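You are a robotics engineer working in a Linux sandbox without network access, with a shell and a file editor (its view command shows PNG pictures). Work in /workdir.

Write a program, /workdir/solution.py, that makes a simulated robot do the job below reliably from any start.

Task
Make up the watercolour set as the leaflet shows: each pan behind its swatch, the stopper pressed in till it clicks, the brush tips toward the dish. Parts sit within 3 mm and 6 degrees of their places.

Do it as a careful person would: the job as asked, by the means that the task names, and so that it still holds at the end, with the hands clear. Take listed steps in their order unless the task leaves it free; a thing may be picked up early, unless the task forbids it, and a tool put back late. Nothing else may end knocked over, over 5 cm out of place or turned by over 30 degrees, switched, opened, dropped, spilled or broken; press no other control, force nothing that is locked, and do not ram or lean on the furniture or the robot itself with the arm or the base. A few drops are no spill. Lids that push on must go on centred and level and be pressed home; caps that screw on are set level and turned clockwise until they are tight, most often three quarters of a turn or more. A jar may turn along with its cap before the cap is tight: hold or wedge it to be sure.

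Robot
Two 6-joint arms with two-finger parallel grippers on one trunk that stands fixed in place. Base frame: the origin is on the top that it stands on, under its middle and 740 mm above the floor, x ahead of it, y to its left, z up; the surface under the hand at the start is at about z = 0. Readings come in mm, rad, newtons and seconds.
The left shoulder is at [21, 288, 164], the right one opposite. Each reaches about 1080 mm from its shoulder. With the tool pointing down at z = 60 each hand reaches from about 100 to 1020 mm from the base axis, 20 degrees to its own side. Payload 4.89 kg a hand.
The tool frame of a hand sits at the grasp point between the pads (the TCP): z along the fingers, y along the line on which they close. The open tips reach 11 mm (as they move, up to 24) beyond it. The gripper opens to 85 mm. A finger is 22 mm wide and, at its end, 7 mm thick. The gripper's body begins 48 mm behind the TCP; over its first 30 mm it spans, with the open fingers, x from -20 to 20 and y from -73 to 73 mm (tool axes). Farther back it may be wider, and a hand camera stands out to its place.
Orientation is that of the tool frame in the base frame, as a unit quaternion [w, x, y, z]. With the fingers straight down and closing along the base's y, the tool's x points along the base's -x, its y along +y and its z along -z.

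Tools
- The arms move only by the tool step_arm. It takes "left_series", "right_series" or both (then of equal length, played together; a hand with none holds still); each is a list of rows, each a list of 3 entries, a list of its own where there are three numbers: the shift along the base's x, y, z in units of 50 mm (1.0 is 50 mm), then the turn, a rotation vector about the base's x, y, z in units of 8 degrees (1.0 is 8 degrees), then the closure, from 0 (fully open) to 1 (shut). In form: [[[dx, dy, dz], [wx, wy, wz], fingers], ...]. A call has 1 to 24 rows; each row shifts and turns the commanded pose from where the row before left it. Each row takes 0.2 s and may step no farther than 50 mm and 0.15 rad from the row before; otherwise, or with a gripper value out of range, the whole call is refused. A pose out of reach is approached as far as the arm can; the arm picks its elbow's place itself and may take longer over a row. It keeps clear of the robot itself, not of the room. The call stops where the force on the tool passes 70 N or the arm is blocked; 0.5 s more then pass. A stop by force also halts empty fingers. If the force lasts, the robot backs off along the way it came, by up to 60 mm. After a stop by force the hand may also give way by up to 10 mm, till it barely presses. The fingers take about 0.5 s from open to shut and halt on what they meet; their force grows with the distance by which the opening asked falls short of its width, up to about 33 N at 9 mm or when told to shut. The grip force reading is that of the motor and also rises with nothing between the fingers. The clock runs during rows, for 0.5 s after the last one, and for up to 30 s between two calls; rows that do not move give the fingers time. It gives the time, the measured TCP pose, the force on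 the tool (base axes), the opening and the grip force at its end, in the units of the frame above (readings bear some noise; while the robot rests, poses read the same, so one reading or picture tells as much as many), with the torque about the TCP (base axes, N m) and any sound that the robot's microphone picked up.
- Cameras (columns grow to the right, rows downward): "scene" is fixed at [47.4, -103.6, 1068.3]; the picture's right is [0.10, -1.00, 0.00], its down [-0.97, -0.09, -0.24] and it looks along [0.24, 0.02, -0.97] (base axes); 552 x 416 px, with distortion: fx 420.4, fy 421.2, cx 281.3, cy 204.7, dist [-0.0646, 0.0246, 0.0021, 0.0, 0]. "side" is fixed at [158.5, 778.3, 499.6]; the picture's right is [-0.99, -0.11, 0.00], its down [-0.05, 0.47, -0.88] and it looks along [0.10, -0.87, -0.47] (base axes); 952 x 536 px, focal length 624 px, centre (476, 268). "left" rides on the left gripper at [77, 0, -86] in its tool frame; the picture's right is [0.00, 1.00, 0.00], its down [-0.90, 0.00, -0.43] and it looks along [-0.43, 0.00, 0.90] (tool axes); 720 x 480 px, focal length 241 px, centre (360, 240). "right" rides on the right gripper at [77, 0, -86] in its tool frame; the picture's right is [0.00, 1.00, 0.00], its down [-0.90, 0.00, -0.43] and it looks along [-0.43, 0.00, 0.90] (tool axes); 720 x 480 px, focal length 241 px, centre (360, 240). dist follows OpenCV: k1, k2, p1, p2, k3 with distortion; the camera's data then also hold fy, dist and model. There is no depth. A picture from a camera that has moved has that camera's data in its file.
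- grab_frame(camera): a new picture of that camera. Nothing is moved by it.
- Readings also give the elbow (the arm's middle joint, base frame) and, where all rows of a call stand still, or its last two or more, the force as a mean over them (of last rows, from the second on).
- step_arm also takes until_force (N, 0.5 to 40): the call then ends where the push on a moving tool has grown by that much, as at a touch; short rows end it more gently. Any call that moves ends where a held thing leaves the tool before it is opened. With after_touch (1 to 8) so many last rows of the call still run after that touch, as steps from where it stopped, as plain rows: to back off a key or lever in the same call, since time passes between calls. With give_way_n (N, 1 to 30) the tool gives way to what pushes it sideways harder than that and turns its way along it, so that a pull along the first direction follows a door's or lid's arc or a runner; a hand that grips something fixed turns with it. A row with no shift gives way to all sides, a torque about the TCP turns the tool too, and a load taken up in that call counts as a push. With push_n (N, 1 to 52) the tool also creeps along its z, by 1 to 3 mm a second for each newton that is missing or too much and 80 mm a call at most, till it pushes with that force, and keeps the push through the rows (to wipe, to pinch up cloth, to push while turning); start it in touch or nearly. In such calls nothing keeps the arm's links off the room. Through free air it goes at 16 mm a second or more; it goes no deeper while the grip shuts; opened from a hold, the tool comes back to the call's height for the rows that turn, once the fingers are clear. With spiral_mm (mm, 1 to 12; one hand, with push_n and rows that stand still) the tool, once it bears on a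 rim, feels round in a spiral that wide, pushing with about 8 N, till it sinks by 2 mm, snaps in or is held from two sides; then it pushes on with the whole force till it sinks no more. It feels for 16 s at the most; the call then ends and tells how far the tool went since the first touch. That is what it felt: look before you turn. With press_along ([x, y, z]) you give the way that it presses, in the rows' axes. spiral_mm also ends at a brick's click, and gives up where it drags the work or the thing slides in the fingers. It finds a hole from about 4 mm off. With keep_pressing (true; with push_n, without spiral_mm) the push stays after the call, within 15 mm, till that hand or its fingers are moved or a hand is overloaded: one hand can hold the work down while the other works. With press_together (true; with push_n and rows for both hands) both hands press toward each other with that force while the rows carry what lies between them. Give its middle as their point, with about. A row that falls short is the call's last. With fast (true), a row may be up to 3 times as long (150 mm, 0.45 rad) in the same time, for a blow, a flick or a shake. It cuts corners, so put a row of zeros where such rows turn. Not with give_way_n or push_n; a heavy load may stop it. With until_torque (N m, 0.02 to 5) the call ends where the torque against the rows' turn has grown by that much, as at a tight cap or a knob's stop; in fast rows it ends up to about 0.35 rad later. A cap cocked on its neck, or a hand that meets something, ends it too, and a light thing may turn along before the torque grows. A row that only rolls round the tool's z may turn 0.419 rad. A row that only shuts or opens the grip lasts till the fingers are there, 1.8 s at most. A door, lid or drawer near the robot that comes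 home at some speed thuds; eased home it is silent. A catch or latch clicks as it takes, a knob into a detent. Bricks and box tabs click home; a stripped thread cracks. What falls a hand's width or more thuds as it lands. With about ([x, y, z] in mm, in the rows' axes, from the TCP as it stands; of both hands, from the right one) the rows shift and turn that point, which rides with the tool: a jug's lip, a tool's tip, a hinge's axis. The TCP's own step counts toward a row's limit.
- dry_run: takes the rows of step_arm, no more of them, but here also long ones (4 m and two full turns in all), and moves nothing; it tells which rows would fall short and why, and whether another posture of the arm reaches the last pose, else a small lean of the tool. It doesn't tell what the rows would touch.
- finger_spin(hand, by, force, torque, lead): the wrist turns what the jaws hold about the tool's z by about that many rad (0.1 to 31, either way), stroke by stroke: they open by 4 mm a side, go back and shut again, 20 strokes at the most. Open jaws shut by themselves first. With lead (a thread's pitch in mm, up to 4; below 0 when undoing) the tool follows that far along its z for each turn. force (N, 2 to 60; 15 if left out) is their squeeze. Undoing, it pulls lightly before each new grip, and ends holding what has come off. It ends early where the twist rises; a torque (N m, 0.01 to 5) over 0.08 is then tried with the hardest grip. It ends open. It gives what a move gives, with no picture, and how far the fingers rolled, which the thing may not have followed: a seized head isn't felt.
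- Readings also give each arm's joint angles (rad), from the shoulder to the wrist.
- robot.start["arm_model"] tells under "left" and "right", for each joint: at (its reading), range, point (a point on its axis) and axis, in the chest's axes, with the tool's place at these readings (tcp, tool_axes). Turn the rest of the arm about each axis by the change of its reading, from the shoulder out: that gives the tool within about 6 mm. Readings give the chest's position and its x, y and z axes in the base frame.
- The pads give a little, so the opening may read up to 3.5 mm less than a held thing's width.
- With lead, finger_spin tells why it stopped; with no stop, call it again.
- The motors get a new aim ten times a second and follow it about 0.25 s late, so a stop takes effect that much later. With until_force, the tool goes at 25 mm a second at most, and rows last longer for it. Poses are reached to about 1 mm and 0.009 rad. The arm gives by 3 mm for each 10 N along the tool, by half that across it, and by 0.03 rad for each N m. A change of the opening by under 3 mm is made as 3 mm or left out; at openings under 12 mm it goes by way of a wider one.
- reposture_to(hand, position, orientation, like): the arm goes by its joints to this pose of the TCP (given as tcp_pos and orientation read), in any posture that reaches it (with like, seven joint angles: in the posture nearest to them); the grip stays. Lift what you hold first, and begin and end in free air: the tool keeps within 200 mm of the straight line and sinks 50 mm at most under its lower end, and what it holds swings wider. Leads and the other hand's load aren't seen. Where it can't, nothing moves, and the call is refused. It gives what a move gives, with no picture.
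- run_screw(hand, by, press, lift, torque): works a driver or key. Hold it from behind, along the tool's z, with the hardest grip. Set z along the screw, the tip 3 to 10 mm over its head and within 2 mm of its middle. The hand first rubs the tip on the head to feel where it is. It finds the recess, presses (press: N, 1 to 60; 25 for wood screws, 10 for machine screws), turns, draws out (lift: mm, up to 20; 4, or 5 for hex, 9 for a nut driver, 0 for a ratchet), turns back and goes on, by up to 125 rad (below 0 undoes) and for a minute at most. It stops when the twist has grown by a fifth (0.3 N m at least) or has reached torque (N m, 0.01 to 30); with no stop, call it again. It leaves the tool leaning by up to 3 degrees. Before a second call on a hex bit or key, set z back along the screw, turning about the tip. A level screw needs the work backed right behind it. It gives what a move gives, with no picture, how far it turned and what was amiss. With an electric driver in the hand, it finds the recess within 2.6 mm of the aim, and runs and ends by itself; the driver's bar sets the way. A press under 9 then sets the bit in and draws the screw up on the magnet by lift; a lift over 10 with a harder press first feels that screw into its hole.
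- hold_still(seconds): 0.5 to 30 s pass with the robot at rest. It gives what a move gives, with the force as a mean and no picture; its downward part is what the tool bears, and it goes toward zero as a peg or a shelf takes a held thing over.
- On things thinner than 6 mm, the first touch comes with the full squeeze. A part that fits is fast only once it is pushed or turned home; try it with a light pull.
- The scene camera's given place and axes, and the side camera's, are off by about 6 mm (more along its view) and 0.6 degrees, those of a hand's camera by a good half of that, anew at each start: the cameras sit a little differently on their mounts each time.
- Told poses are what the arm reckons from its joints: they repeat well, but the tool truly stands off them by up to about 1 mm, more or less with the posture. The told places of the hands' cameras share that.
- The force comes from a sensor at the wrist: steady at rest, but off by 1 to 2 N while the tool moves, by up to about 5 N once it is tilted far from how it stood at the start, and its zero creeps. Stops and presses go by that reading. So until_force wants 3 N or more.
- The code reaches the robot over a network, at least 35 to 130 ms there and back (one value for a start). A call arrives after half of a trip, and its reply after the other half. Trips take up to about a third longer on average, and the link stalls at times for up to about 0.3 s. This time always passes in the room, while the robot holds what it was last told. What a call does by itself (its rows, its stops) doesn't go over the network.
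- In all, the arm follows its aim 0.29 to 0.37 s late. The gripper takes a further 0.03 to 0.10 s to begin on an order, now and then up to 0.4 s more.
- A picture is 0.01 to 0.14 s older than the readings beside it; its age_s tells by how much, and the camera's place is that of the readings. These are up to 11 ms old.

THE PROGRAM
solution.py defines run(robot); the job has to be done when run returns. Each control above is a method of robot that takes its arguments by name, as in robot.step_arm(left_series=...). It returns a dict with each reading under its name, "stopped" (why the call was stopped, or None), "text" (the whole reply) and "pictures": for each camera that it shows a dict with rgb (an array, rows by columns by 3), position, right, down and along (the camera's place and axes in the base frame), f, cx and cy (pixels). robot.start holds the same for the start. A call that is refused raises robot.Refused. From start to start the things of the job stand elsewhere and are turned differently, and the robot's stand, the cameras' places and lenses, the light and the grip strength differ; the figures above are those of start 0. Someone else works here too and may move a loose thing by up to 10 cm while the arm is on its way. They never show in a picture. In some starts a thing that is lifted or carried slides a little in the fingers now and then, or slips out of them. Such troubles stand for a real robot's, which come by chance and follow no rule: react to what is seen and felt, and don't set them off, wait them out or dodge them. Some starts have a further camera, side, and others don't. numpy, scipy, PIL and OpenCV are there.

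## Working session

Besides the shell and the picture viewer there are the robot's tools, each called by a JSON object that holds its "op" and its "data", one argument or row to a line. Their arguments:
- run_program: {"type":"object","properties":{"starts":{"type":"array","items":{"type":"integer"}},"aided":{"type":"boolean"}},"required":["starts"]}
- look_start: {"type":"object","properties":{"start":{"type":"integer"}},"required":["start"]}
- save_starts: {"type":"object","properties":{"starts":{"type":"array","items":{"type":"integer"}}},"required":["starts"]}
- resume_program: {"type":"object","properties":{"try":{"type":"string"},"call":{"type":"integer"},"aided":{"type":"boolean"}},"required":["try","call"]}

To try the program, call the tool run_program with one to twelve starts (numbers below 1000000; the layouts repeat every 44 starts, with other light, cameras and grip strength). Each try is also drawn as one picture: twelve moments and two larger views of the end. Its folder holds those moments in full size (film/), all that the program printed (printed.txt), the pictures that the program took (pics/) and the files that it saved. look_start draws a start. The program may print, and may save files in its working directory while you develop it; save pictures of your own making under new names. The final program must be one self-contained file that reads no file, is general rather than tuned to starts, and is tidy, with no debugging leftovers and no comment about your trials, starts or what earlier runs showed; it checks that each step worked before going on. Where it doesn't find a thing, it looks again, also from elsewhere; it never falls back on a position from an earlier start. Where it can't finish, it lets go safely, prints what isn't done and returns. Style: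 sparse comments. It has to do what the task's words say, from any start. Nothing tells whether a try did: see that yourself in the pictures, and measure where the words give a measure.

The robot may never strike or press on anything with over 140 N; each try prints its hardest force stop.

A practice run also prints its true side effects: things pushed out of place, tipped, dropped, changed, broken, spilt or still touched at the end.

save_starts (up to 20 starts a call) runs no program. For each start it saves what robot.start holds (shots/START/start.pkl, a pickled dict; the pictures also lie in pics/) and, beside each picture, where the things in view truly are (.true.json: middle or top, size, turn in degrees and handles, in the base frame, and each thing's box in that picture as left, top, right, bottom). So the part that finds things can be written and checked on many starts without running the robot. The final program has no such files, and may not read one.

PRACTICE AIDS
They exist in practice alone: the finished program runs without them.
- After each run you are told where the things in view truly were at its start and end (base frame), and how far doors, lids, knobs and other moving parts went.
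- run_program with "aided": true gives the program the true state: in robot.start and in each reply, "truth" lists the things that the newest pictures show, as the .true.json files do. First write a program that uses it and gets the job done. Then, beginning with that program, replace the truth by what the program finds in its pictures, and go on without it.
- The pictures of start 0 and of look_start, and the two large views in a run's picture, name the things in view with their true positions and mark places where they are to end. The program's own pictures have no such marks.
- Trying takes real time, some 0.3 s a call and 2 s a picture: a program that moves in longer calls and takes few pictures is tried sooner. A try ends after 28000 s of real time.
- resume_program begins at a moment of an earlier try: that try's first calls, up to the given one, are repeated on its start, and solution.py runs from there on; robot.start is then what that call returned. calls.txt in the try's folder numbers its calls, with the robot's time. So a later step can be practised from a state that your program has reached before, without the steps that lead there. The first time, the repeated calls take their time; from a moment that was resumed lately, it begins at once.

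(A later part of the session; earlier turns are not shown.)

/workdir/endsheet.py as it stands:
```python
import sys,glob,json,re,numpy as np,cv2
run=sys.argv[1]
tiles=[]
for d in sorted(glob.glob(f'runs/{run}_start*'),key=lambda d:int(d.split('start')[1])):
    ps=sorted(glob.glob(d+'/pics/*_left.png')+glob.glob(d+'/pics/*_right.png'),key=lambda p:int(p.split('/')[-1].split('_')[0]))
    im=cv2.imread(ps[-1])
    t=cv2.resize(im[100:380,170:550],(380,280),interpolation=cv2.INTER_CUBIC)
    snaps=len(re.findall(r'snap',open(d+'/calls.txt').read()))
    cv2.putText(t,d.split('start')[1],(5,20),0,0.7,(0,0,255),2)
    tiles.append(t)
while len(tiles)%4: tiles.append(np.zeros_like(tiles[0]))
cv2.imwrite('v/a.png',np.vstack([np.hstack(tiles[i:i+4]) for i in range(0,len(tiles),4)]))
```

View /workdir/v/b.png

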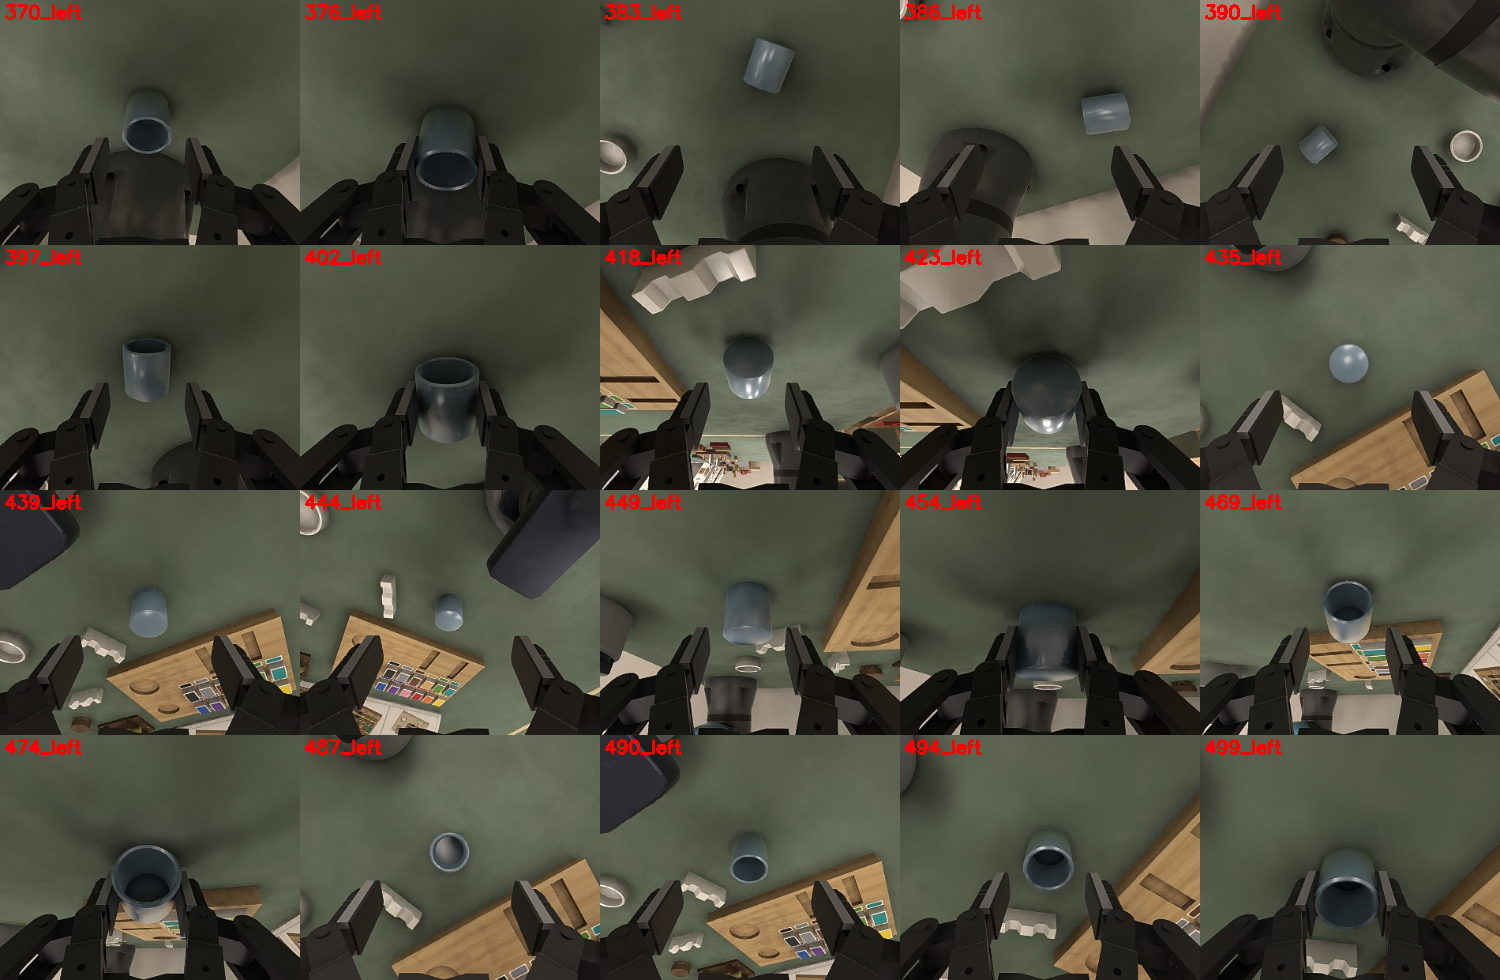

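{"op": "run_program", "data": {
  "starts": [30072,30073,30074,30075,30076,30077,30078,30079,30080,30081,30082,30083]
}}

```text
start 30072: the program ran to its end; ended at 655 s after 514 calls; force stops 0; side effects: none; picture: runs/046_start30072/film.png
truly, at the start (base frame, mm): yellow paint pan middle [178.0, 46.0, 8.0], turned -58.0 degrees; orange paint pan middle [112.0, 48.0, 8.0], turned -98.0 degrees; red paint pan middle [488.0, 221.0, 8.0], turned -84.0 degrees; pink paint pan middle [399.0, 238.0, 8.0], turned -93.0 degrees; purple paint pan middle [378.0, 113.0, 8.0], turned -70.0 degrees; blue paint pan middle [239.0, 322.0, 8.0], turned -114.0 degrees; teal paint pan middle [184.0, 124.0, 8.0], turned -96.0 degrees; green paint pan middle [300.0, 117.0, 8.0], turned -120.0 degrees; beige paint pan middle [162.0, 241.0, 8.0], turned -109.0 degrees; brown paint pan middle [293.0, 328.0, 8.0], turned -91.0 degrees; grey paint pan middle [236.0, 149.0, 8.0], turned -85.0 degrees; black paint pan middle [323.0, 173.0, 8.0], turned -83.0 degrees; mixing dish middle [243.0, -399.0, 9.0], turned -99.0 degrees; water pot middle [336.0, -481.0, 21.0], turned 22.0 degrees; brush rest middle [196.0, -460.0, 12.0], turned 94.0 degrees; small cane brush middle [393.0, -302.0, 24.0], turned -90.0 degrees
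truly, at the end (base frame, mm): yellow paint pan middle [369.0, 58.0, 20.0], turned 90.0 degrees; orange paint pan middle [369.0, 31.0, 20.0], turned 90.0 degrees; red paint pan middle [369.0, 4.0, 20.0], turned 90.0 degrees; pink paint pan middle [369.0, -23.0, 20.0], turned -91.0 degrees; purple paint pan middle [369.0, -50.0, 20.0], turned -90.0 degrees; blue paint pan middle [369.0, -77.0, 20.0], turned 90.0 degrees; teal paint pan middle [317.0, 58.0, 20.0], turned -90.0 degrees; green paint pan middle [317.0, 31.0, 20.0], turned -90.0 degrees; beige paint pan middle [317.0, 4.0, 20.0], turned -89.0 degrees; brown paint pan middle [317.0, -23.0, 20.0], turned -90.0 degrees; grey paint pan middle [317.0, -50.0, 20.0], turned -90.0 degrees; black paint pan middle [317.0, -77.0, 20.0], turned -89.0 degrees; mixing dish middle [265.0, -137.0, 21.0], turned -131.0 degrees; water pot middle [353.0, -137.0, 33.0], turned 29.0 degrees; brush rest middle [252.0, 38.0, 24.0], turned 90.0 degrees; small cane brush middle [267.0, -16.0, 36.0], turned -90.0 degrees
The set is made up.

start 30073: the program ran to its end; ended at 608 s after 542 calls; force stops 0; side effects: none; picture: runs/046_start30073/film.png
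truly, at the start (base frame, mm): yellow paint pan middle [368.0, 164.0, 8.0], turned -89.0 degrees; orange paint pan middle [279.0, 225.0, 8.0], turned -49.0 degrees; red paint pan middle [425.0, 279.0, 8.0], turned -127.0 degrees; pink paint pan middle [391.0, 394.0, 8.0], turned 169.0 degrees; purple paint pan middle [485.0, 193.0, 8.0], turned -77.0 degrees; blue paint pan middle [350.0, 333.0, 8.0], turned 56.0 degrees; teal paint pan middle [363.0, 286.0, 8.0], turned -85.0 degrees; green paint pan middle [488.0, 149.0, 8.0], turned -89.0 degrees; beige paint pan middle [422.0, 213.0, 8.0], turned -136.0 degrees; brown paint pan middle [480.0, 327.0, 8.0], turned -85.0 degrees; grey paint pan middle [215.0, 172.0, 8.0], turned -126.0 degrees; black paint pan middle [345.0, 233.0, 8.0], turned -92.0 degrees; mixing dish middle [294.0, -289.0, 9.0], turned -99.0 degrees; water pot middle [204.0, -395.0, 21.0], turned -49.0 degrees; brush rest middle [178.0, 92.0, 12.0], turned 0.0 degrees; small cane brush middle [443.0, -252.0, 24.0], turned -90.0 degrees
truly, at the end (base frame, mm): yellow paint pan middle [419.0, 107.0, 20.0], turned -90.0 degrees; orange paint pan middle [419.0, 80.0, 20.0], turned 91.0 degrees; red paint pan middle [419.0, 53.0, 20.0], turned -90.0 degrees; pink paint pan middle [419.0, 27.0, 20.0], turned 90.0 degrees; purple paint pan middle [419.0, 0.0, 20.0], turned -89.0 degrees; blue paint pan middle [420.0, -28.0, 20.0], turned -90.0 degrees; teal paint pan middle [367.0, 107.0, 20.0], turned 90.0 degrees; green paint pan middle [367.0, 80.0, 20.0], turned 90.0 degrees; beige paint pan middle [368.0, 53.0, 20.0], turned -90.0 degrees; brown paint pan middle [367.0, 27.0, 20.0], turned -90.0 degrees; grey paint pan middle [367.0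, -1.0, 20.0], turned 90.0 degrees; black paint pan middle [367.0, -28.0, 20.0], turned -90.0 degrees; mixing dish middle [316.0, -89.0, 21.0], turned 140.0 degrees; water pot middle [404.0, -88.0, 33.0], turned 9.0 degrees; brush rest middle [302.0, 25.0, 24.0], turned 91.0 degrees; small cane brush middle [318.0, 34.0, 36.0], turned -90.0 degrees
yellow pan: the fingers missed the yellow pan
The set is made up.

start 30074: the program ran to its end; ended at 627 s after 517 calls; force stops 0; side effects: none; picture: runs/046_start30074/film.png
truly, at the start (base frame, mm): yellow paint pan middle [258.0, 122.0, 8.0], turned -105.0 degrees; orange paint pan middle [93.0, 119.0, 8.0], turned -78.0 degrees; red paint pan middle [429.0, 193.0, 8.0], turned -88.0 degrees; pink paint pan middle [310.0, 233.0, 8.0], turned -95.0 degrees; purple paint pan middle [353.0, 156.0, 8.0], turned -64.0 degrees; blue paint pan middle [178.0, 290.0, 8.0], turned -122.0 degrees; teal paint pan middle [370.0, 108.0, 8.0], turned -68.0 degrees; green paint pan middle [308.0, 146.0, 8.0], turned 6.0 degrees; beige paint pan middle [81.0, 208.0, 8.0], turned 98.0 degrees; brown paint pan middle [371.0, 292.0, 8.0], turned -107.0 degrees; grey paint pan middle [166.0, 166.0, 8.0], turned -118.0 degrees; black paint pan middle [191.0, 224.0, 8.0], turned 105.0 degrees; mixing dish middle [220.0, -268.0, 9.0], turned 119.0 degrees; water pot middle [61.0, -159.0, 21.0], turned 5.0 degrees; brush rest middle [87.0, 50.0, 12.0], turned 50.0 degrees; small cane brush middle [343.0, -302.0, 24.0], turned -90.0 degrees
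truly, at the end (base frame, mm): yellow paint pan middle [320.0, 58.0, 20.0], turned -90.0 degrees; orange paint pan middle [320.0, 31.0, 20.0], turned 90.0 degrees; red paint pan middle [320.0, 4.0, 20.0], turned 90.0 degrees; pink paint pan middle [320.0, -23.0, 20.0], turned -90.0 degrees; purple paint pan middle [320.0, -50.0, 20.0], turned -90.0 degrees; blue paint pan middle [320.0, -76.0, 20.0], turned 90.0 degrees; teal paint pan middle [268.0, 59.0, 20.0], turned 90.0 degrees; green paint pan middle [268.0, 31.0, 20.0], turned 90.0 degrees; beige paint pan middle [268.0, 5.0, 20.0], turned 90.0 degrees; brown paint pan middle [268.0, -22.0, 20.0], turned -90.0 degrees; grey paint pan middle [268.0, -50.0, 20.0], turned -91.0 degrees; black paint pan middle [267.0, -76.0, 20.0], turned 90.0 degrees; mixing dish middle [216.0, -136.0, 22.0], turned -33.0 degrees; water pot middle [303.0, -138.0, 33.0], turned -146.0 degrees; brush rest middle [203.0, -23.0, 24.0], turned 90.0 degrees; small cane brush middle [188.0, -14.0, 36.0], turned -90.0 degrees
The set is made up.

start 30075: the program ran to its end; ended at 556 s after 503 calls; force stops 0; side effects: none; picture: runs/046_start30075/film.png
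truly, at the start (base frame, mm): yellow paint pan middle [342.0, 163.0, 8.0], turned -98.0 degrees; orange paint pan middle [191.0, 227.0, 8.0], turned -66.0 degrees; red paint pan middle [474.0, 268.0, 8.0], turned -88.0 degrees; pink paint pan middle [400.0, 382.0, 8.0], turned -98.0 degrees; purple paint pan middle [487.0, 103.0, 8.0], turned -87.0 degrees; blue paint pan middle [284.0, 229.0, 8.0], turned -133.0 degrees; teal paint pan middle [431.0, 182.0, 8.0], turned -73.0 degrees; green paint pan middle [410.0, 275.0, 8.0], turned -124.0 degrees; beige paint pan middle [287.0, 299.0, 8.0], turned 93.0 degrees; brown paint pan middle [357.0, 332.0, 8.0], turned -57.0 degrees; grey paint pan middle [230.0, 142.0, 8.0], turned -99.0 degrees; black paint pan middle [355.0, 222.0, 8.0], turned -93.0 degrees; mixing dish middle [194.0, -242.0, 9.0], turned -110.0 degrees; water pot middle [297.0, -179.0, 21.0], turned 38.0 degrees; brush rest middle [160.0, -162.0, 12.0], turned -38.0 degrees; small cane brush middle [443.0, -252.0, 24.0], turned -90.0 degrees
truly, at the end (base frame, mm): yellow paint pan middle [419.0, 108.0, 20.0], turned -90.0 degrees; orange paint pan middle [419.0, 81.0, 20.0], turned 90.0 degrees; red paint pan middle [419.0, 54.0, 20.0], turned 90.0 degrees; pink paint pan middle [419.0, 27.0, 20.0], turned -91.0 degrees; purple paint pan middle [419.0, 0.0, 20.0], turned -90.0 degrees; blue paint pan middle [419.0, -27.0, 20.0], turned 90.0 degrees; teal paint pan middle [367.0, 108.0, 20.0], turned 89.0 degrees; green paint pan middle [367.0, 81.0, 20.0], turned -90.0 degrees; beige paint pan middle [367.0, 54.0, 20.0], turned 90.0 degrees; brown paint pan middle [367.0, 27.0, 20.0], turned -90.0 degrees; grey paint pan middle [367.0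, 0.0, 20.0], turned -89.0 degrees; black paint pan middle [367.0, -27.0, 20.0], turned -91.0 degrees; mixing dish middle [315.0, -88.0, 21.0], turned 66.0 degrees; water pot middle [403.0, -88.0, 33.0], turned -54.0 degrees; brush rest middle [301.0, 88.0, 24.0], turned 90.0 degrees; small cane brush middle [317.0, 35.0, 36.0], turned -89.0 degrees
The set is made up.

start 30076: the program ran to its end; ended at 616 s after 513 calls; force stops 0; side effects: none; picture: runs/046_start30076/film.png
truly, at the start (base frame, mm): yellow paint pan middle [356.0, 212.0, 8.0], turned 178.0 degrees; orange paint pan middle [230.0, 165.0, 8.0], turned -97.0 degrees; red paint pan middle [534.0, 318.0, 8.0], turned -116.0 degrees; pink paint pan middle [362.0, 403.0, 8.0], turned -97.0 degrees; purple paint pan middle [481.0, 206.0, 8.0], turned -75.0 degrees; blue paint pan middle [305.0, 379.0, 8.0], turned -78.0 degrees; teal paint pan middle [413.0, 332.0, 8.0], turned -75.0 degrees; green paint pan middle [487.0, 267.0, 8.0], turned 118.0 degrees; beige paint pan middle [200.0, 230.0, 8.0], turned -75.0 degrees; brown paint pan middle [325.0, 329.0, 8.0], turned -61.0 degrees; grey paint pan middle [180.0, 166.0, 8.0], turned -56.0 degrees; black paint pan middle [393.0, 274.0, 8.0], turned -81.0 degrees; mixing dish middle [223.0, -274.0, 9.0], turned -60.0 degrees; water pot middle [174.0, -41.0, 21.0], turned 126.0 degrees; brush rest middle [255.0, -128.0, 12.0], turned 84.0 degrees; small cane brush middle [443.0, -202.0, 24.0], turned -90.0 degrees
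truly, at the end (base frame, mm): yellow paint pan middle [420.0, 157.0, 20.0], turned -90.0 degrees; orange paint pan middle [420.0, 131.0, 20.0], turned 90.0 degrees; red paint pan middle [420.0, 103.0, 20.0], turned -90.0 degrees; pink paint pan middle [420.0, 77.0, 20.0], turned -90.0 degrees; purple paint pan middle [419.0, 50.0, 20.0], turned -90.0 degrees; blue paint pan middle [420.0, 22.0, 20.0], turned -90.0 degrees; teal paint pan middle [368.0, 158.0, 20.0], turned 90.0 degrees; green paint pan middle [368.0, 131.0, 20.0], turned -90.0 degrees; beige paint pan middle [367.0, 104.0, 20.0], turned -90.0 degrees; brown paint pan middle [367.0, 77.0, 20.0], turned -91.0 degrees; grey paint pan middle [367.0, 50.0, 20.0], turned -90.0 degrees; black paint pan middle [367.0, 22.0, 20.0], turned -90.0 degrees; mixing dish middle [316.0, -38.0, 21.0], turned -31.0 degrees; water pot middle [403.0, -38.0, 33.0], turned 125.0 degrees; brush rest middle [303.0, 76.0, 24.0], turned -90.0 degrees; small cane brush middle [318.0, 84.0, 36.0], turned -90.0 degrees
stopper: the fingers missed the stopper
The set is made up.

start 30077: the program ran to its end; ended at 621 s after 567 calls; force stops 0; side effects: none; picture: runs/046_start30077/film.png
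truly, at the start (base frame, mm): yellow paint pan middle [319.0, 124.0, 8.0], turned -97.0 degrees; orange paint pan middle [180.0, 172.0, 8.0], turned -69.0 degrees; red paint pan middle [420.0, 218.0, 8.0], turned -77.0 degrees; pink paint pan middle [204.0, 332.0, 8.0], turned 94.0 degrees; purple paint pan middle [395.0, 115.0, 8.0], turned -96.0 degrees; blue paint pan middle [146.0, 235.0, 8.0], turned -101.0 degrees; teal paint pan middle [241.0, 192.0, 8.0], turned -93.0 degrees; green paint pan middle [291.0, 227.0, 8.0], turned -79.0 degrees; beige paint pan middle [120.0, 190.0, 8.0], turned -74.0 degrees; brown paint pan middle [343.0, 234.0, 8.0], turned -54.0 degrees; grey paint pan middle [153.0, 107.0, 8.0], turned -126.0 degrees; black paint pan middle [346.0, 185.0, 8.0], turned -94.0 degrees; mixing dish middle [188.0, -342.0, 9.0], turned -79.0 degrees; water pot middle [352.0, -468.0, 21.0], turned 101.0 degrees; brush rest middle [576.0, -351.0, 12.0], turned -138.0 degrees; small cane brush middle [393.0, -302.0, 24.0], turned -90.0 degrees
truly, at the end (base frame, mm): yellow paint pan middle [369.0, 58.0, 20.0], turned -90.0 degrees; orange paint pan middle [369.0, 31.0, 20.0], turned 90.0 degrees; red paint pan middle [368.0, 4.0, 20.0], turned 90.0 degrees; pink paint pan middle [369.0, -23.0, 20.0], turned 90.0 degrees; purple paint pan middle [369.0, -50.0, 20.0], turned -90.0 degrees; blue paint pan middle [369.0, -77.0, 20.0], turned -90.0 degrees; teal paint pan middle [317.0, 58.0, 20.0], turned 90.0 degrees; green paint pan middle [316.0, 31.0, 20.0], turned 90.0 degrees; beige paint pan middle [316.0, 4.0, 20.0], turned -90.0 degrees; brown paint pan middle [317.0, -24.0, 20.0], turned -90.0 degrees; grey paint pan middle [317.0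, -50.0, 20.0], turned -90.0 degrees; black paint pan middle [317.0, -77.0, 20.0], turned -89.0 degrees; mixing dish middle [265.0, -139.0, 21.0], turned -53.0 degrees; water pot middle [353.0, -138.0, 33.0], turned 99.0 degrees; brush rest middle [252.0, 38.0, 24.0], turned 90.0 degrees; small cane brush middle [267.0, -15.0, 36.0], turned -90.0 degrees
pink pan: the fingers rode up on the pink pan
The set is made up.

start 30078: the program ran to its end; ended at 641 s after 578 calls; force stops 0; side effects: none; picture: runs/046_start30078/film.png
truly, at the start (base frame, mm): yellow paint pan middle [295.0, 135.0, 8.0], turned -104.0 degrees; orange paint pan middle [104.0, 100.0, 8.0], turned -118.0 degrees; red paint pan middle [479.0, 212.0, 8.0], turned -114.0 degrees; pink paint pan middle [298.0, 305.0, 8.0], turned -109.0 degrees; purple paint pan middle [478.0, 124.0, 8.0], turned 48.0 degrees; blue paint pan middle [180.0, 167.0, 8.0], turned -123.0 degrees; teal paint pan middle [291.0, 224.0, 8.0], turned -109.0 degrees; green paint pan middle [400.0, 115.0, 8.0], turned -50.0 degrees; beige paint pan middle [238.0, 245.0, 8.0], turned -77.0 degrees; brown paint pan middle [401.0, 224.0, 8.0], turned -64.0 degrees; grey paint pan middle [218.0, 108.0, 8.0], turned -97.0 degrees; black paint pan middle [290.0, 175.0, 8.0], turned -93.0 degrees; mixing dish middle [232.0, -353.0, 9.0], turned -130.0 degrees; water pot middle [93.0, -213.0, 21.0], turned 70.0 degrees; brush rest middle [101.0, -76.0, 12.0], turned 103.0 degrees; small cane brush middle [393.0, -302.0, 24.0], turned -90.0 degrees
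truly, at the end (base frame, mm): yellow paint pan middle [369.0, 58.0, 20.0], turned -90.0 degrees; orange paint pan middle [369.0, 31.0, 20.0], turned 90.0 degrees; red paint pan middle [369.0, 3.0, 20.0], turned -90.0 degrees; pink paint pan middle [369.0, -23.0, 20.0], turned -90.0 degrees; purple paint pan middle [369.0, -50.0, 20.0], turned -89.0 degrees; blue paint pan middle [369.0, -78.0, 20.0], turned -90.0 degrees; teal paint pan middle [318.0, 57.0, 20.0], turned -90.0 degrees; green paint pan middle [317.0, 30.0, 20.0], turned 90.0 degrees; beige paint pan middle [317.0, 4.0, 20.0], turned -90.0 degrees; brown paint pan middle [317.0, -23.0, 20.0], turned -90.0 degrees; grey paint pan middle [317.0, -50.0, 20.0], turned -90.0 degrees; black paint pan middle [317.0, -77.0, 20.0], turned -91.0 degrees; mixing dish middle [265.0, -138.0, 21.0], turned -162.0 degrees; water pot middle [353.0, -139.0, 33.0], turned 99.0 degrees; brush rest middle [253.0, -24.0, 24.0], turned -90.0 degrees; small cane brush middle [268.0, -16.0, 36.0], turned -90.0 degrees
left rest: stopped in row 2 (right hand): the held thing left the tool; the commanded pose is now the measured one
left rest: the left rest is not where it was
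The set is made up.

start 30079: the program ran to its end; ended at 642 s after 508 calls; force stops 0; side effects: none; picture: runs/046_start30079/film.png
truly, at the start (base frame, mm): yellow paint pan middle [359.0, 68.0, 8.0], turned -67.0 degrees; orange paint pan middle [185.0, 28.0, 8.0], turned -93.0 degrees; red paint pan middle [420.0, 194.0, 8.0], turned -95.0 degrees; pink paint pan middle [348.0, 267.0, 8.0], turned -128.0 degrees; purple paint pan middle [445.0, 92.0, 8.0], turned -107.0 degrees; blue paint pan middle [178.0, 242.0, 8.0], turned -135.0 degrees; teal paint pan middle [236.0, 87.0, 8.0], turned -79.0 degrees; green paint pan middle [399.0, 150.0, 8.0], turned -122.0 degrees; beige paint pan middle [345.0, 190.0, 8.0], turned -98.0 degrees; brown paint pan middle [430.0, 284.0, 8.0], turned -87.0 degrees; grey paint pan middle [303.0, 73.0, 8.0], turned -96.0 degrees; black paint pan middle [268.0, 135.0, 8.0], turned -69.0 degrees; mixing dish middle [217.0, -284.0, 9.0], turned -112.0 degrees; water pot middle [148.0, -50.0, 21.0], turned 20.0 degrees; brush rest middle [338.0, -316.0, 12.0], turned 149.0 degrees; small cane brush middle [444.0, -352.0, 24.0], turned -90.0 degrees
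truly, at the end (base frame, mm): yellow paint pan middle [419.0, 8.0, 20.0], turned -89.0 degrees; orange paint pan middle [419.0, -19.0, 20.0], turned -90.0 degrees; red paint pan middle [420.0, -45.0, 20.0], turned -90.0 degrees; pink paint pan middle [419.0, -73.0, 20.0], turned -90.0 degrees; purple paint pan middle [419.0, -100.0, 20.0], turned -90.0 degrees; blue paint pan middle [419.0, -127.0, 20.0], turned 91.0 degrees; teal paint pan middle [367.0, 8.0, 20.0], turned 90.0 degrees; green paint pan middle [367.0, -19.0, 20.0], turned -90.0 degrees; beige paint pan middle [367.0, -46.0, 20.0], turned 90.0 degrees; brown paint pan middle [367.0, -73.0, 20.0], turned -89.0 degrees; grey paint pan middle [367.0, -100.0, 20.0], turned -90.0 degrees; black paint pan middle [367.0, -127.0, 20.0], turned -90.0 degrees; mixing dish middle [315.0, -187.0, 21.0], turned 68.0 degrees; water pot middle [403.0, -188.0, 33.0], turned -66.0 degrees; brush rest middle [303.0, -11.0, 24.0], turned -90.0 degrees; small cane brush middle [317.0, -64.0, 36.0], turned -89.0 degrees
pot: the pot is not where it was
The set is made up.

start 30080: the program ran to its end; ended at 568 s after 488 calls; force stops 0; side effects: none; picture: runs/046_start30080/film.png
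truly, at the start (base frame, mm): yellow paint pan middle [352.0, 188.0, 8.0], turned -100.0 degrees; orange paint pan middle [169.0, 159.0, 8.0], turned -79.0 degrees; red paint pan middle [488.0, 257.0, 8.0], turned -101.0 degrees; pink paint pan middle [413.0, 281.0, 8.0], turned -89.0 degrees; purple paint pan middle [401.0, 167.0, 8.0], turned -96.0 degrees; blue paint pan middle [235.0, 289.0, 8.0], turned -59.0 degrees; teal paint pan middle [355.0, 274.0, 8.0], turned -114.0 degrees; green paint pan middle [489.0, 155.0, 8.0], turned -69.0 degrees; beige paint pan middle [215.0, 209.0, 8.0], turned -128.0 degrees; brown paint pan middle [324.0, 372.0, 8.0], turned 55.0 degrees; grey paint pan middle [208.0, 56.0, 8.0], turned -64.0 degrees; black paint pan middle [426.0, 218.0, 8.0], turned -87.0 degrees; mixing dish middle [277.0, -340.0, 9.0], turned -73.0 degrees; water pot middle [169.0, -237.0, 21.0], turned 71.0 degrees; brush rest middle [140.0, -69.0, 12.0], turned 56.0 degrees; small cane brush middle [443.0, -252.0, 24.0], turned -90.0 degrees
truly, at the end (base frame, mm): yellow paint pan middle [420.0, 108.0, 20.0], turned -90.0 degrees; orange paint pan middle [420.0, 80.0, 20.0], turned 90.0 degrees; red paint pan middle [419.0, 54.0, 20.0], turned -91.0 degrees; pink paint pan middle [419.0, 27.0, 20.0], turned -90.0 degrees; purple paint pan middle [419.0, 0.0, 20.0], turned -90.0 degrees; blue paint pan middle [419.0, -27.0, 20.0], turned -90.0 degrees; teal paint pan middle [367.0, 108.0, 20.0], turned -90.0 degrees; green paint pan middle [367.0, 81.0, 20.0], turned 90.0 degrees; beige paint pan middle [367.0, 54.0, 20.0], turned -90.0 degrees; brown paint pan middle [367.0, 27.0, 20.0], turned 90.0 degrees; grey paint pan middle [367.0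, 0.0, 20.0], turned -90.0 degrees; black paint pan middle [367.0, -27.0, 20.0], turned -90.0 degrees; mixing dish middle [315.0, -88.0, 21.0], turned 166.0 degrees; water pot middle [403.0, -88.0, 33.0], turned 98.0 degrees; brush rest middle [302.0, 26.0, 24.0], turned 90.0 degrees; small cane brush middle [287.0, 35.0, 36.0], turned -90.0 degrees
The set is made up.

start 30081: the program ran to its end; ended at 684 s after 584 calls; force stops 0; side effects: none; picture: runs/046_start30081/film.png
truly, at the start (base frame, mm): yellow paint pan middle [360.0, 163.0, 8.0], turned -101.0 degrees; orange paint pan middle [159.0, 192.0, 8.0], turned -79.0 degrees; red paint pan middle [469.0, 231.0, 8.0], turned -96.0 degrees; pink paint pan middle [363.0, 337.0, 8.0], turned -98.0 degrees; purple paint pan middle [495.0, 177.0, 8.0], turned -96.0 degrees; blue paint pan middle [196.0, 352.0, 8.0], turned -129.0 degrees; teal paint pan middle [356.0, 285.0, 8.0], turned -89.0 degrees; green paint pan middle [422.0, 164.0, 8.0], turned -93.0 degrees; beige paint pan middle [261.0, 271.0, 8.0], turned -114.0 degrees; brown paint pan middle [310.0, 325.0, 8.0], turned -92.0 degrees; grey paint pan middle [268.0, 176.0, 8.0], turned 17.0 degrees; black paint pan middle [352.0, 221.0, 8.0], turned 72.0 degrees; mixing dish middle [194.0, -280.0, 9.0], turned -78.0 degrees; water pot middle [432.0, -395.0, 21.0], turned -129.0 degrees; brush rest middle [180.0, 69.0, 12.0], turned 59.0 degrees; small cane brush middle [443.0, -252.0, 24.0], turned -90.0 degrees
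truly, at the end (base frame, mm): yellow paint pan middle [419.0, 108.0, 20.0], turned -90.0 degrees; orange paint pan middle [419.0, 81.0, 20.0], turned 90.0 degrees; red paint pan middle [419.0, 54.0, 20.0], turned 89.0 degrees; pink paint pan middle [419.0, 27.0, 20.0], turned -90.0 degrees; purple paint pan middle [419.0, 0.0, 20.0], turned -90.0 degrees; blue paint pan middle [419.0, -26.0, 20.0], turned -90.0 degrees; teal paint pan middle [367.0, 108.0, 20.0], turned 90.0 degrees; green paint pan middle [367.0, 81.0, 20.0], turned 90.0 degrees; beige paint pan middle [367.0, 54.0, 20.0], turned -90.0 degrees; brown paint pan middle [367.0, 27.0, 20.0], turned -90.0 degrees; grey paint pan middle [367.0, 1.0, 20.0], turned -90.0 degrees; black paint pan middle [367.0, -27.0, 20.0], turned -90.0 degrees; mixing dish middle [315.0, -88.0, 21.0], turned 104.0 degrees; water pot middle [404.0, -88.0, 33.0], turned -164.0 degrees; brush rest middle [302.0, 88.0, 24.0], turned -90.0 degrees; small cane brush middle [287.0, 35.0, 36.0], turned -90.0 degrees
blue pan: the blue pan is not where it was
The set is made up.

start 30082: the program ran to its end; ended at 649 s after 515 calls; force stops 0; side effects: none; picture: runs/046_start30082/film.png
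truly, at the start (base frame, mm): yellow paint pan middle [342.0, 231.0, 8.0], turned -95.0 degrees; orange paint pan middle [178.0, 223.0, 8.0], turned -83.0 degrees; red paint pan middle [465.0, 337.0, 8.0], turned -127.0 degrees; pink paint pan middle [482.0, 399.0, 8.0], turned -56.0 degrees; purple paint pan middle [497.0, 173.0, 8.0], turned -74.0 degrees; blue paint pan middle [221.0, 399.0, 8.0], turned -131.0 degrees; teal paint pan middle [337.0, 328.0, 8.0], turned 82.0 degrees; green paint pan middle [416.0, 249.0, 8.0], turned -101.0 degrees; beige paint pan middle [197.0, 342.0, 8.0], turned 134.0 degrees; brown paint pan middle [317.0, 401.0, 8.0], turned -102.0 degrees; grey paint pan middle [159.0, 145.0, 8.0], turned -100.0 degrees; black paint pan middle [230.0, 170.0, 8.0], turned -121.0 degrees; mixing dish middle [384.0, -197.0, 9.0], turned -88.0 degrees; water pot middle [191.0, 93.0, 21.0], turned 80.0 degrees; brush rest middle [491.0, 109.0, 12.0], turned 120.0 degrees; small cane brush middle [443.0, -202.0, 24.0], turned -90.0 degrees
truly, at the end (base frame, mm): yellow paint pan middle [419.0, 158.0, 20.0], turned 90.0 degrees; orange paint pan middle [419.0, 132.0, 20.0], turned 90.0 degrees; red paint pan middle [419.0, 104.0, 20.0], turned -90.0 degrees; pink paint pan middle [419.0, 77.0, 20.0], turned -90.0 degrees; purple paint pan middle [419.0, 50.0, 20.0], turned -90.0 degrees; blue paint pan middle [419.0, 24.0, 20.0], turned -90.0 degrees; teal paint pan middle [367.0, 158.0, 20.0], turned 90.0 degrees; green paint pan middle [367.0, 131.0, 20.0], turned -90.0 degrees; beige paint pan middle [367.0, 105.0, 20.0], turned 90.0 degrees; brown paint pan middle [367.0, 78.0, 20.0], turned -90.0 degrees; grey paint pan middle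 [367.0, 50.0, 20.0], turned -90.0 degrees; black paint pan middle [367.0, 23.0, 20.0], turned 90.0 degrees; mixing dish middle [316.0, -38.0, 21.0], turned 150.0 degrees; water pot middle [403.0, -37.0, 33.0], turned 78.0 degrees; brush rest middle [302.0, 76.0, 24.0], turned -90.0 degrees; small cane brush middle [317.0, 85.0, 36.0], turned -90.0 degrees
The set is made up.

start 30083: the program ran to its end; ended at 661 s after 507 calls; force stops 0; side effects: none; picture: runs/046_start30083/film.png
truly, at the start (base frame, mm): yellow paint pan middle [352.0, 171.0, 8.0], turned -90.0 degrees; orange paint pan middle [201.0, 203.0, 8.0], turned -98.0 degrees; red paint pan middle [497.0, 258.0, 8.0], turned -107.0 degrees; pink paint pan middle [372.0, 331.0, 8.0], turned -83.0 degrees; purple paint pan middle [485.0, 159.0, 8.0], turned -106.0 degrees; blue paint pan middle [279.0, 375.0, 8.0], turned 96.0 degrees; teal paint pan middle [387.0, 289.0, 8.0], turned -85.0 degrees; green paint pan middle [453.0, 244.0, 8.0], turned 178.0 degrees; beige paint pan middle [259.0, 268.0, 8.0], turned -66.0 degrees; brown paint pan middle [434.0, 338.0, 8.0], turned -60.0 degrees; grey paint pan middle [294.0, 168.0, 8.0], turned -67.0 degrees; black paint pan middle [229.0, 114.0, 8.0], turned -132.0 degrees; mixing dish middle [220.0, -287.0, 9.0], turned -159.0 degrees; water pot middle [533.0, -386.0, 21.0], turned -152.0 degrees; brush rest middle [177.0, -32.0, 12.0], turned -162.0 degrees; small cane brush middle [443.0, -252.0, 24.0], turned -90.0 degrees
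truly, at the end (base frame, mm): yellow paint pan middle [419.0, 108.0, 20.0], turned -90.0 degrees; orange paint pan middle [419.0, 81.0, 20.0], turned 90.0 degrees; red paint pan middle [419.0, 54.0, 20.0], turned -90.0 degrees; pink paint pan middle [419.0, 27.0, 20.0], turned -89.0 degrees; purple paint pan middle [419.0, 0.0, 20.0], turned -90.0 degrees; blue paint pan middle [419.0, -27.0, 20.0], turned -90.0 degrees; teal paint pan middle [367.0, 108.0, 20.0], turned 91.0 degrees; green paint pan middle [367.0, 81.0, 20.0], turned -90.0 degrees; beige paint pan middle [367.0, 54.0, 20.0], turned -89.0 degrees; brown paint pan middle [367.0, 27.0, 20.0], turned -90.0 degrees; grey paint pan middle [367.0, 0.0, 20.0], turned -91.0 degrees; black paint pan middle [367.0, -27.0, 20.0], turned 91.0 degrees; mixing dish middle [315.0, -88.0, 21.0], turned 23.0 degrees; water pot middle [404.0, -88.0, 33.0], turned 180.0 degrees; brush rest middle [302.0, 87.0, 24.0], turned -90.0 degrees; small cane brush middle [317.0, 34.0, 36.0], turned -90.0 degrees
yellow pan: the yellow pan is not where it was
The set is made up.
```

```bash
cd /workdir && python endsheet.py 046 && cmp solution.py solution_final_e.py && echo same; grep -n "#" solution.py | cut -c1-150; grep -n "open(\|pickle\|imread\|imwrite\|truth\|^import\|^from" solution.py; python -m pyflakes solution.py 2>&1 | head
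```

```text
same
23:# The tray: x runs from the yellow swatch toward the pot, y from the brushes toward the back row.
153:        # A burnt-out channel counts as no darker than the others, so that white stays neutral in strong light.
782:        # Pale paint in strong light comes close to the white of the rim, so it is taken as darker than it looks.
908:# Room to keep where it can be had: toward the two walls, the mast, the other arm, the shoulder, the leaflet, things.
910:# What a route keeps, best first: room to spare, room while crossing past the leaflet and over things, and room to the
911:# joints' limits. No plan counts on the last, so that an arm that ends up a little off its plan still gets away.
913:# Room that is left to other people's things: the middle's x, how far it is to the left of the tray, and the size.
1264:# Camera places for the left hand, as x, y, z, yaw and lean in degrees; the right hand's are mirrored.
1677:        # Fingers that stand too high climb onto the part as they shut, and lift the hand.
6:import copy
7:import itertools
8:import math
9:from collections import Counter
10:from contextlib import suppress
11:from dataclasses import dataclass, field
13:import cv2
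14:import numpy as np
15:from scipy.optimize import linear_sum_assignment
16:from scipy.spatial.distance import cdist
17:from scipy.spatial.transform import Rotation
python3.13: No module named pyflakes
```

View /workdir/v/a.png

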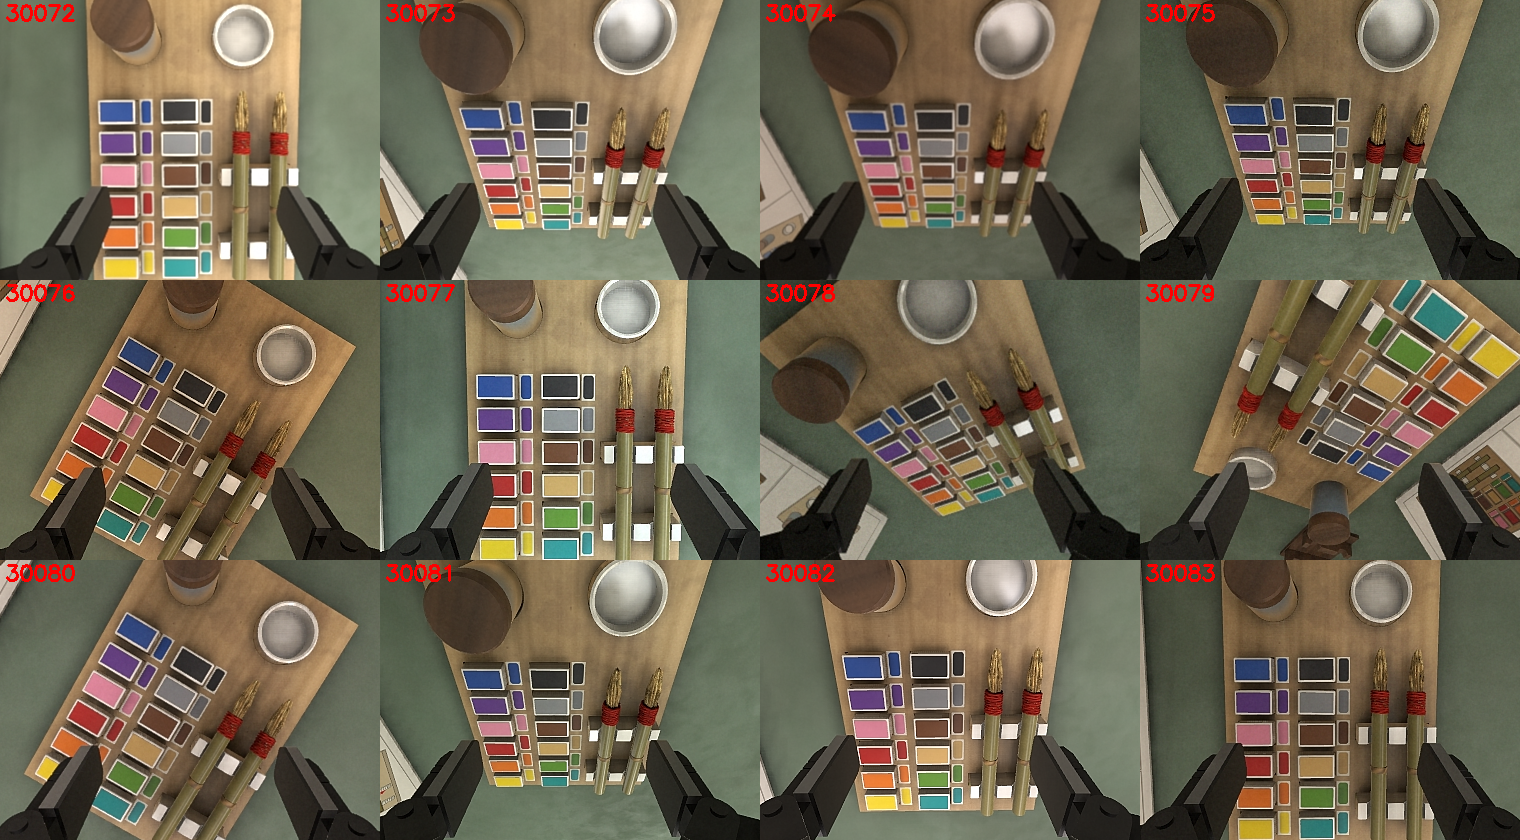

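```bash
cd /workdir && grep -v "The set is made up" runs/04[456]_start*/printed.txt | cut -c1-170; grep -l "The set is made up" runs/04[456]_start*/printed.txt | wc -l
```

```text
runs/044_start30050/printed.txt:yellow pan: the yellow pan is not where it was
runs/044_start30055/printed.txt:dish: stopped in row 12 (left hand): the held thing left the tool; the commanded pose is now the measured one
runs/044_start30057/printed.txt:yellow pan: the yellow pan is not where it was
runs/044_start30057/printed.txt:blue pan: the fingers did not get down to the blue pan: right hand out of reach, approached as far as the arm can
runs/044_start30058/printed.txt:blue pan: the fingers did not get down to the blue pan: left hand out of reach, approached as far as the arm can
runs/045_start30060/printed.txt:yellow pan: the yellow pan is not where it was
runs/045_start30063/printed.txt:pot: the pot does not sit in its place
runs/045_start30064/printed.txt:pot: stopped in row 1 (left hand): the held thing left the tool; the commanded pose is now the measured one
runs/045_start30070/printed.txt:green pan: the green pan is not where it was
runs/045_start30071/printed.txt:orange pan: the orange pan is not where it was
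runs/046_start30073/printed.txt:yellow pan: the fingers missed the yellow pan
runs/046_start30076/printed.txt:stopper: the fingers missed the stopper
runs/046_start30077/printed.txt:pink pan: the fingers rode up on the pink pan
runs/046_start30078/printed.txt:left rest: stopped in row 2 (right hand): the held thing left the tool; the commanded pose is now the measured one
runs/046_start30078/printed.txt:left rest: the left rest is not where it was
runs/046_start30079/printed.txt:pot: the pot is not where it was
runs/046_start30081/printed.txt:blue pan: the blue pan is not where it was
runs/046_start30083/printed.txt:yellow pan: the yellow pan is not where it was
35
```

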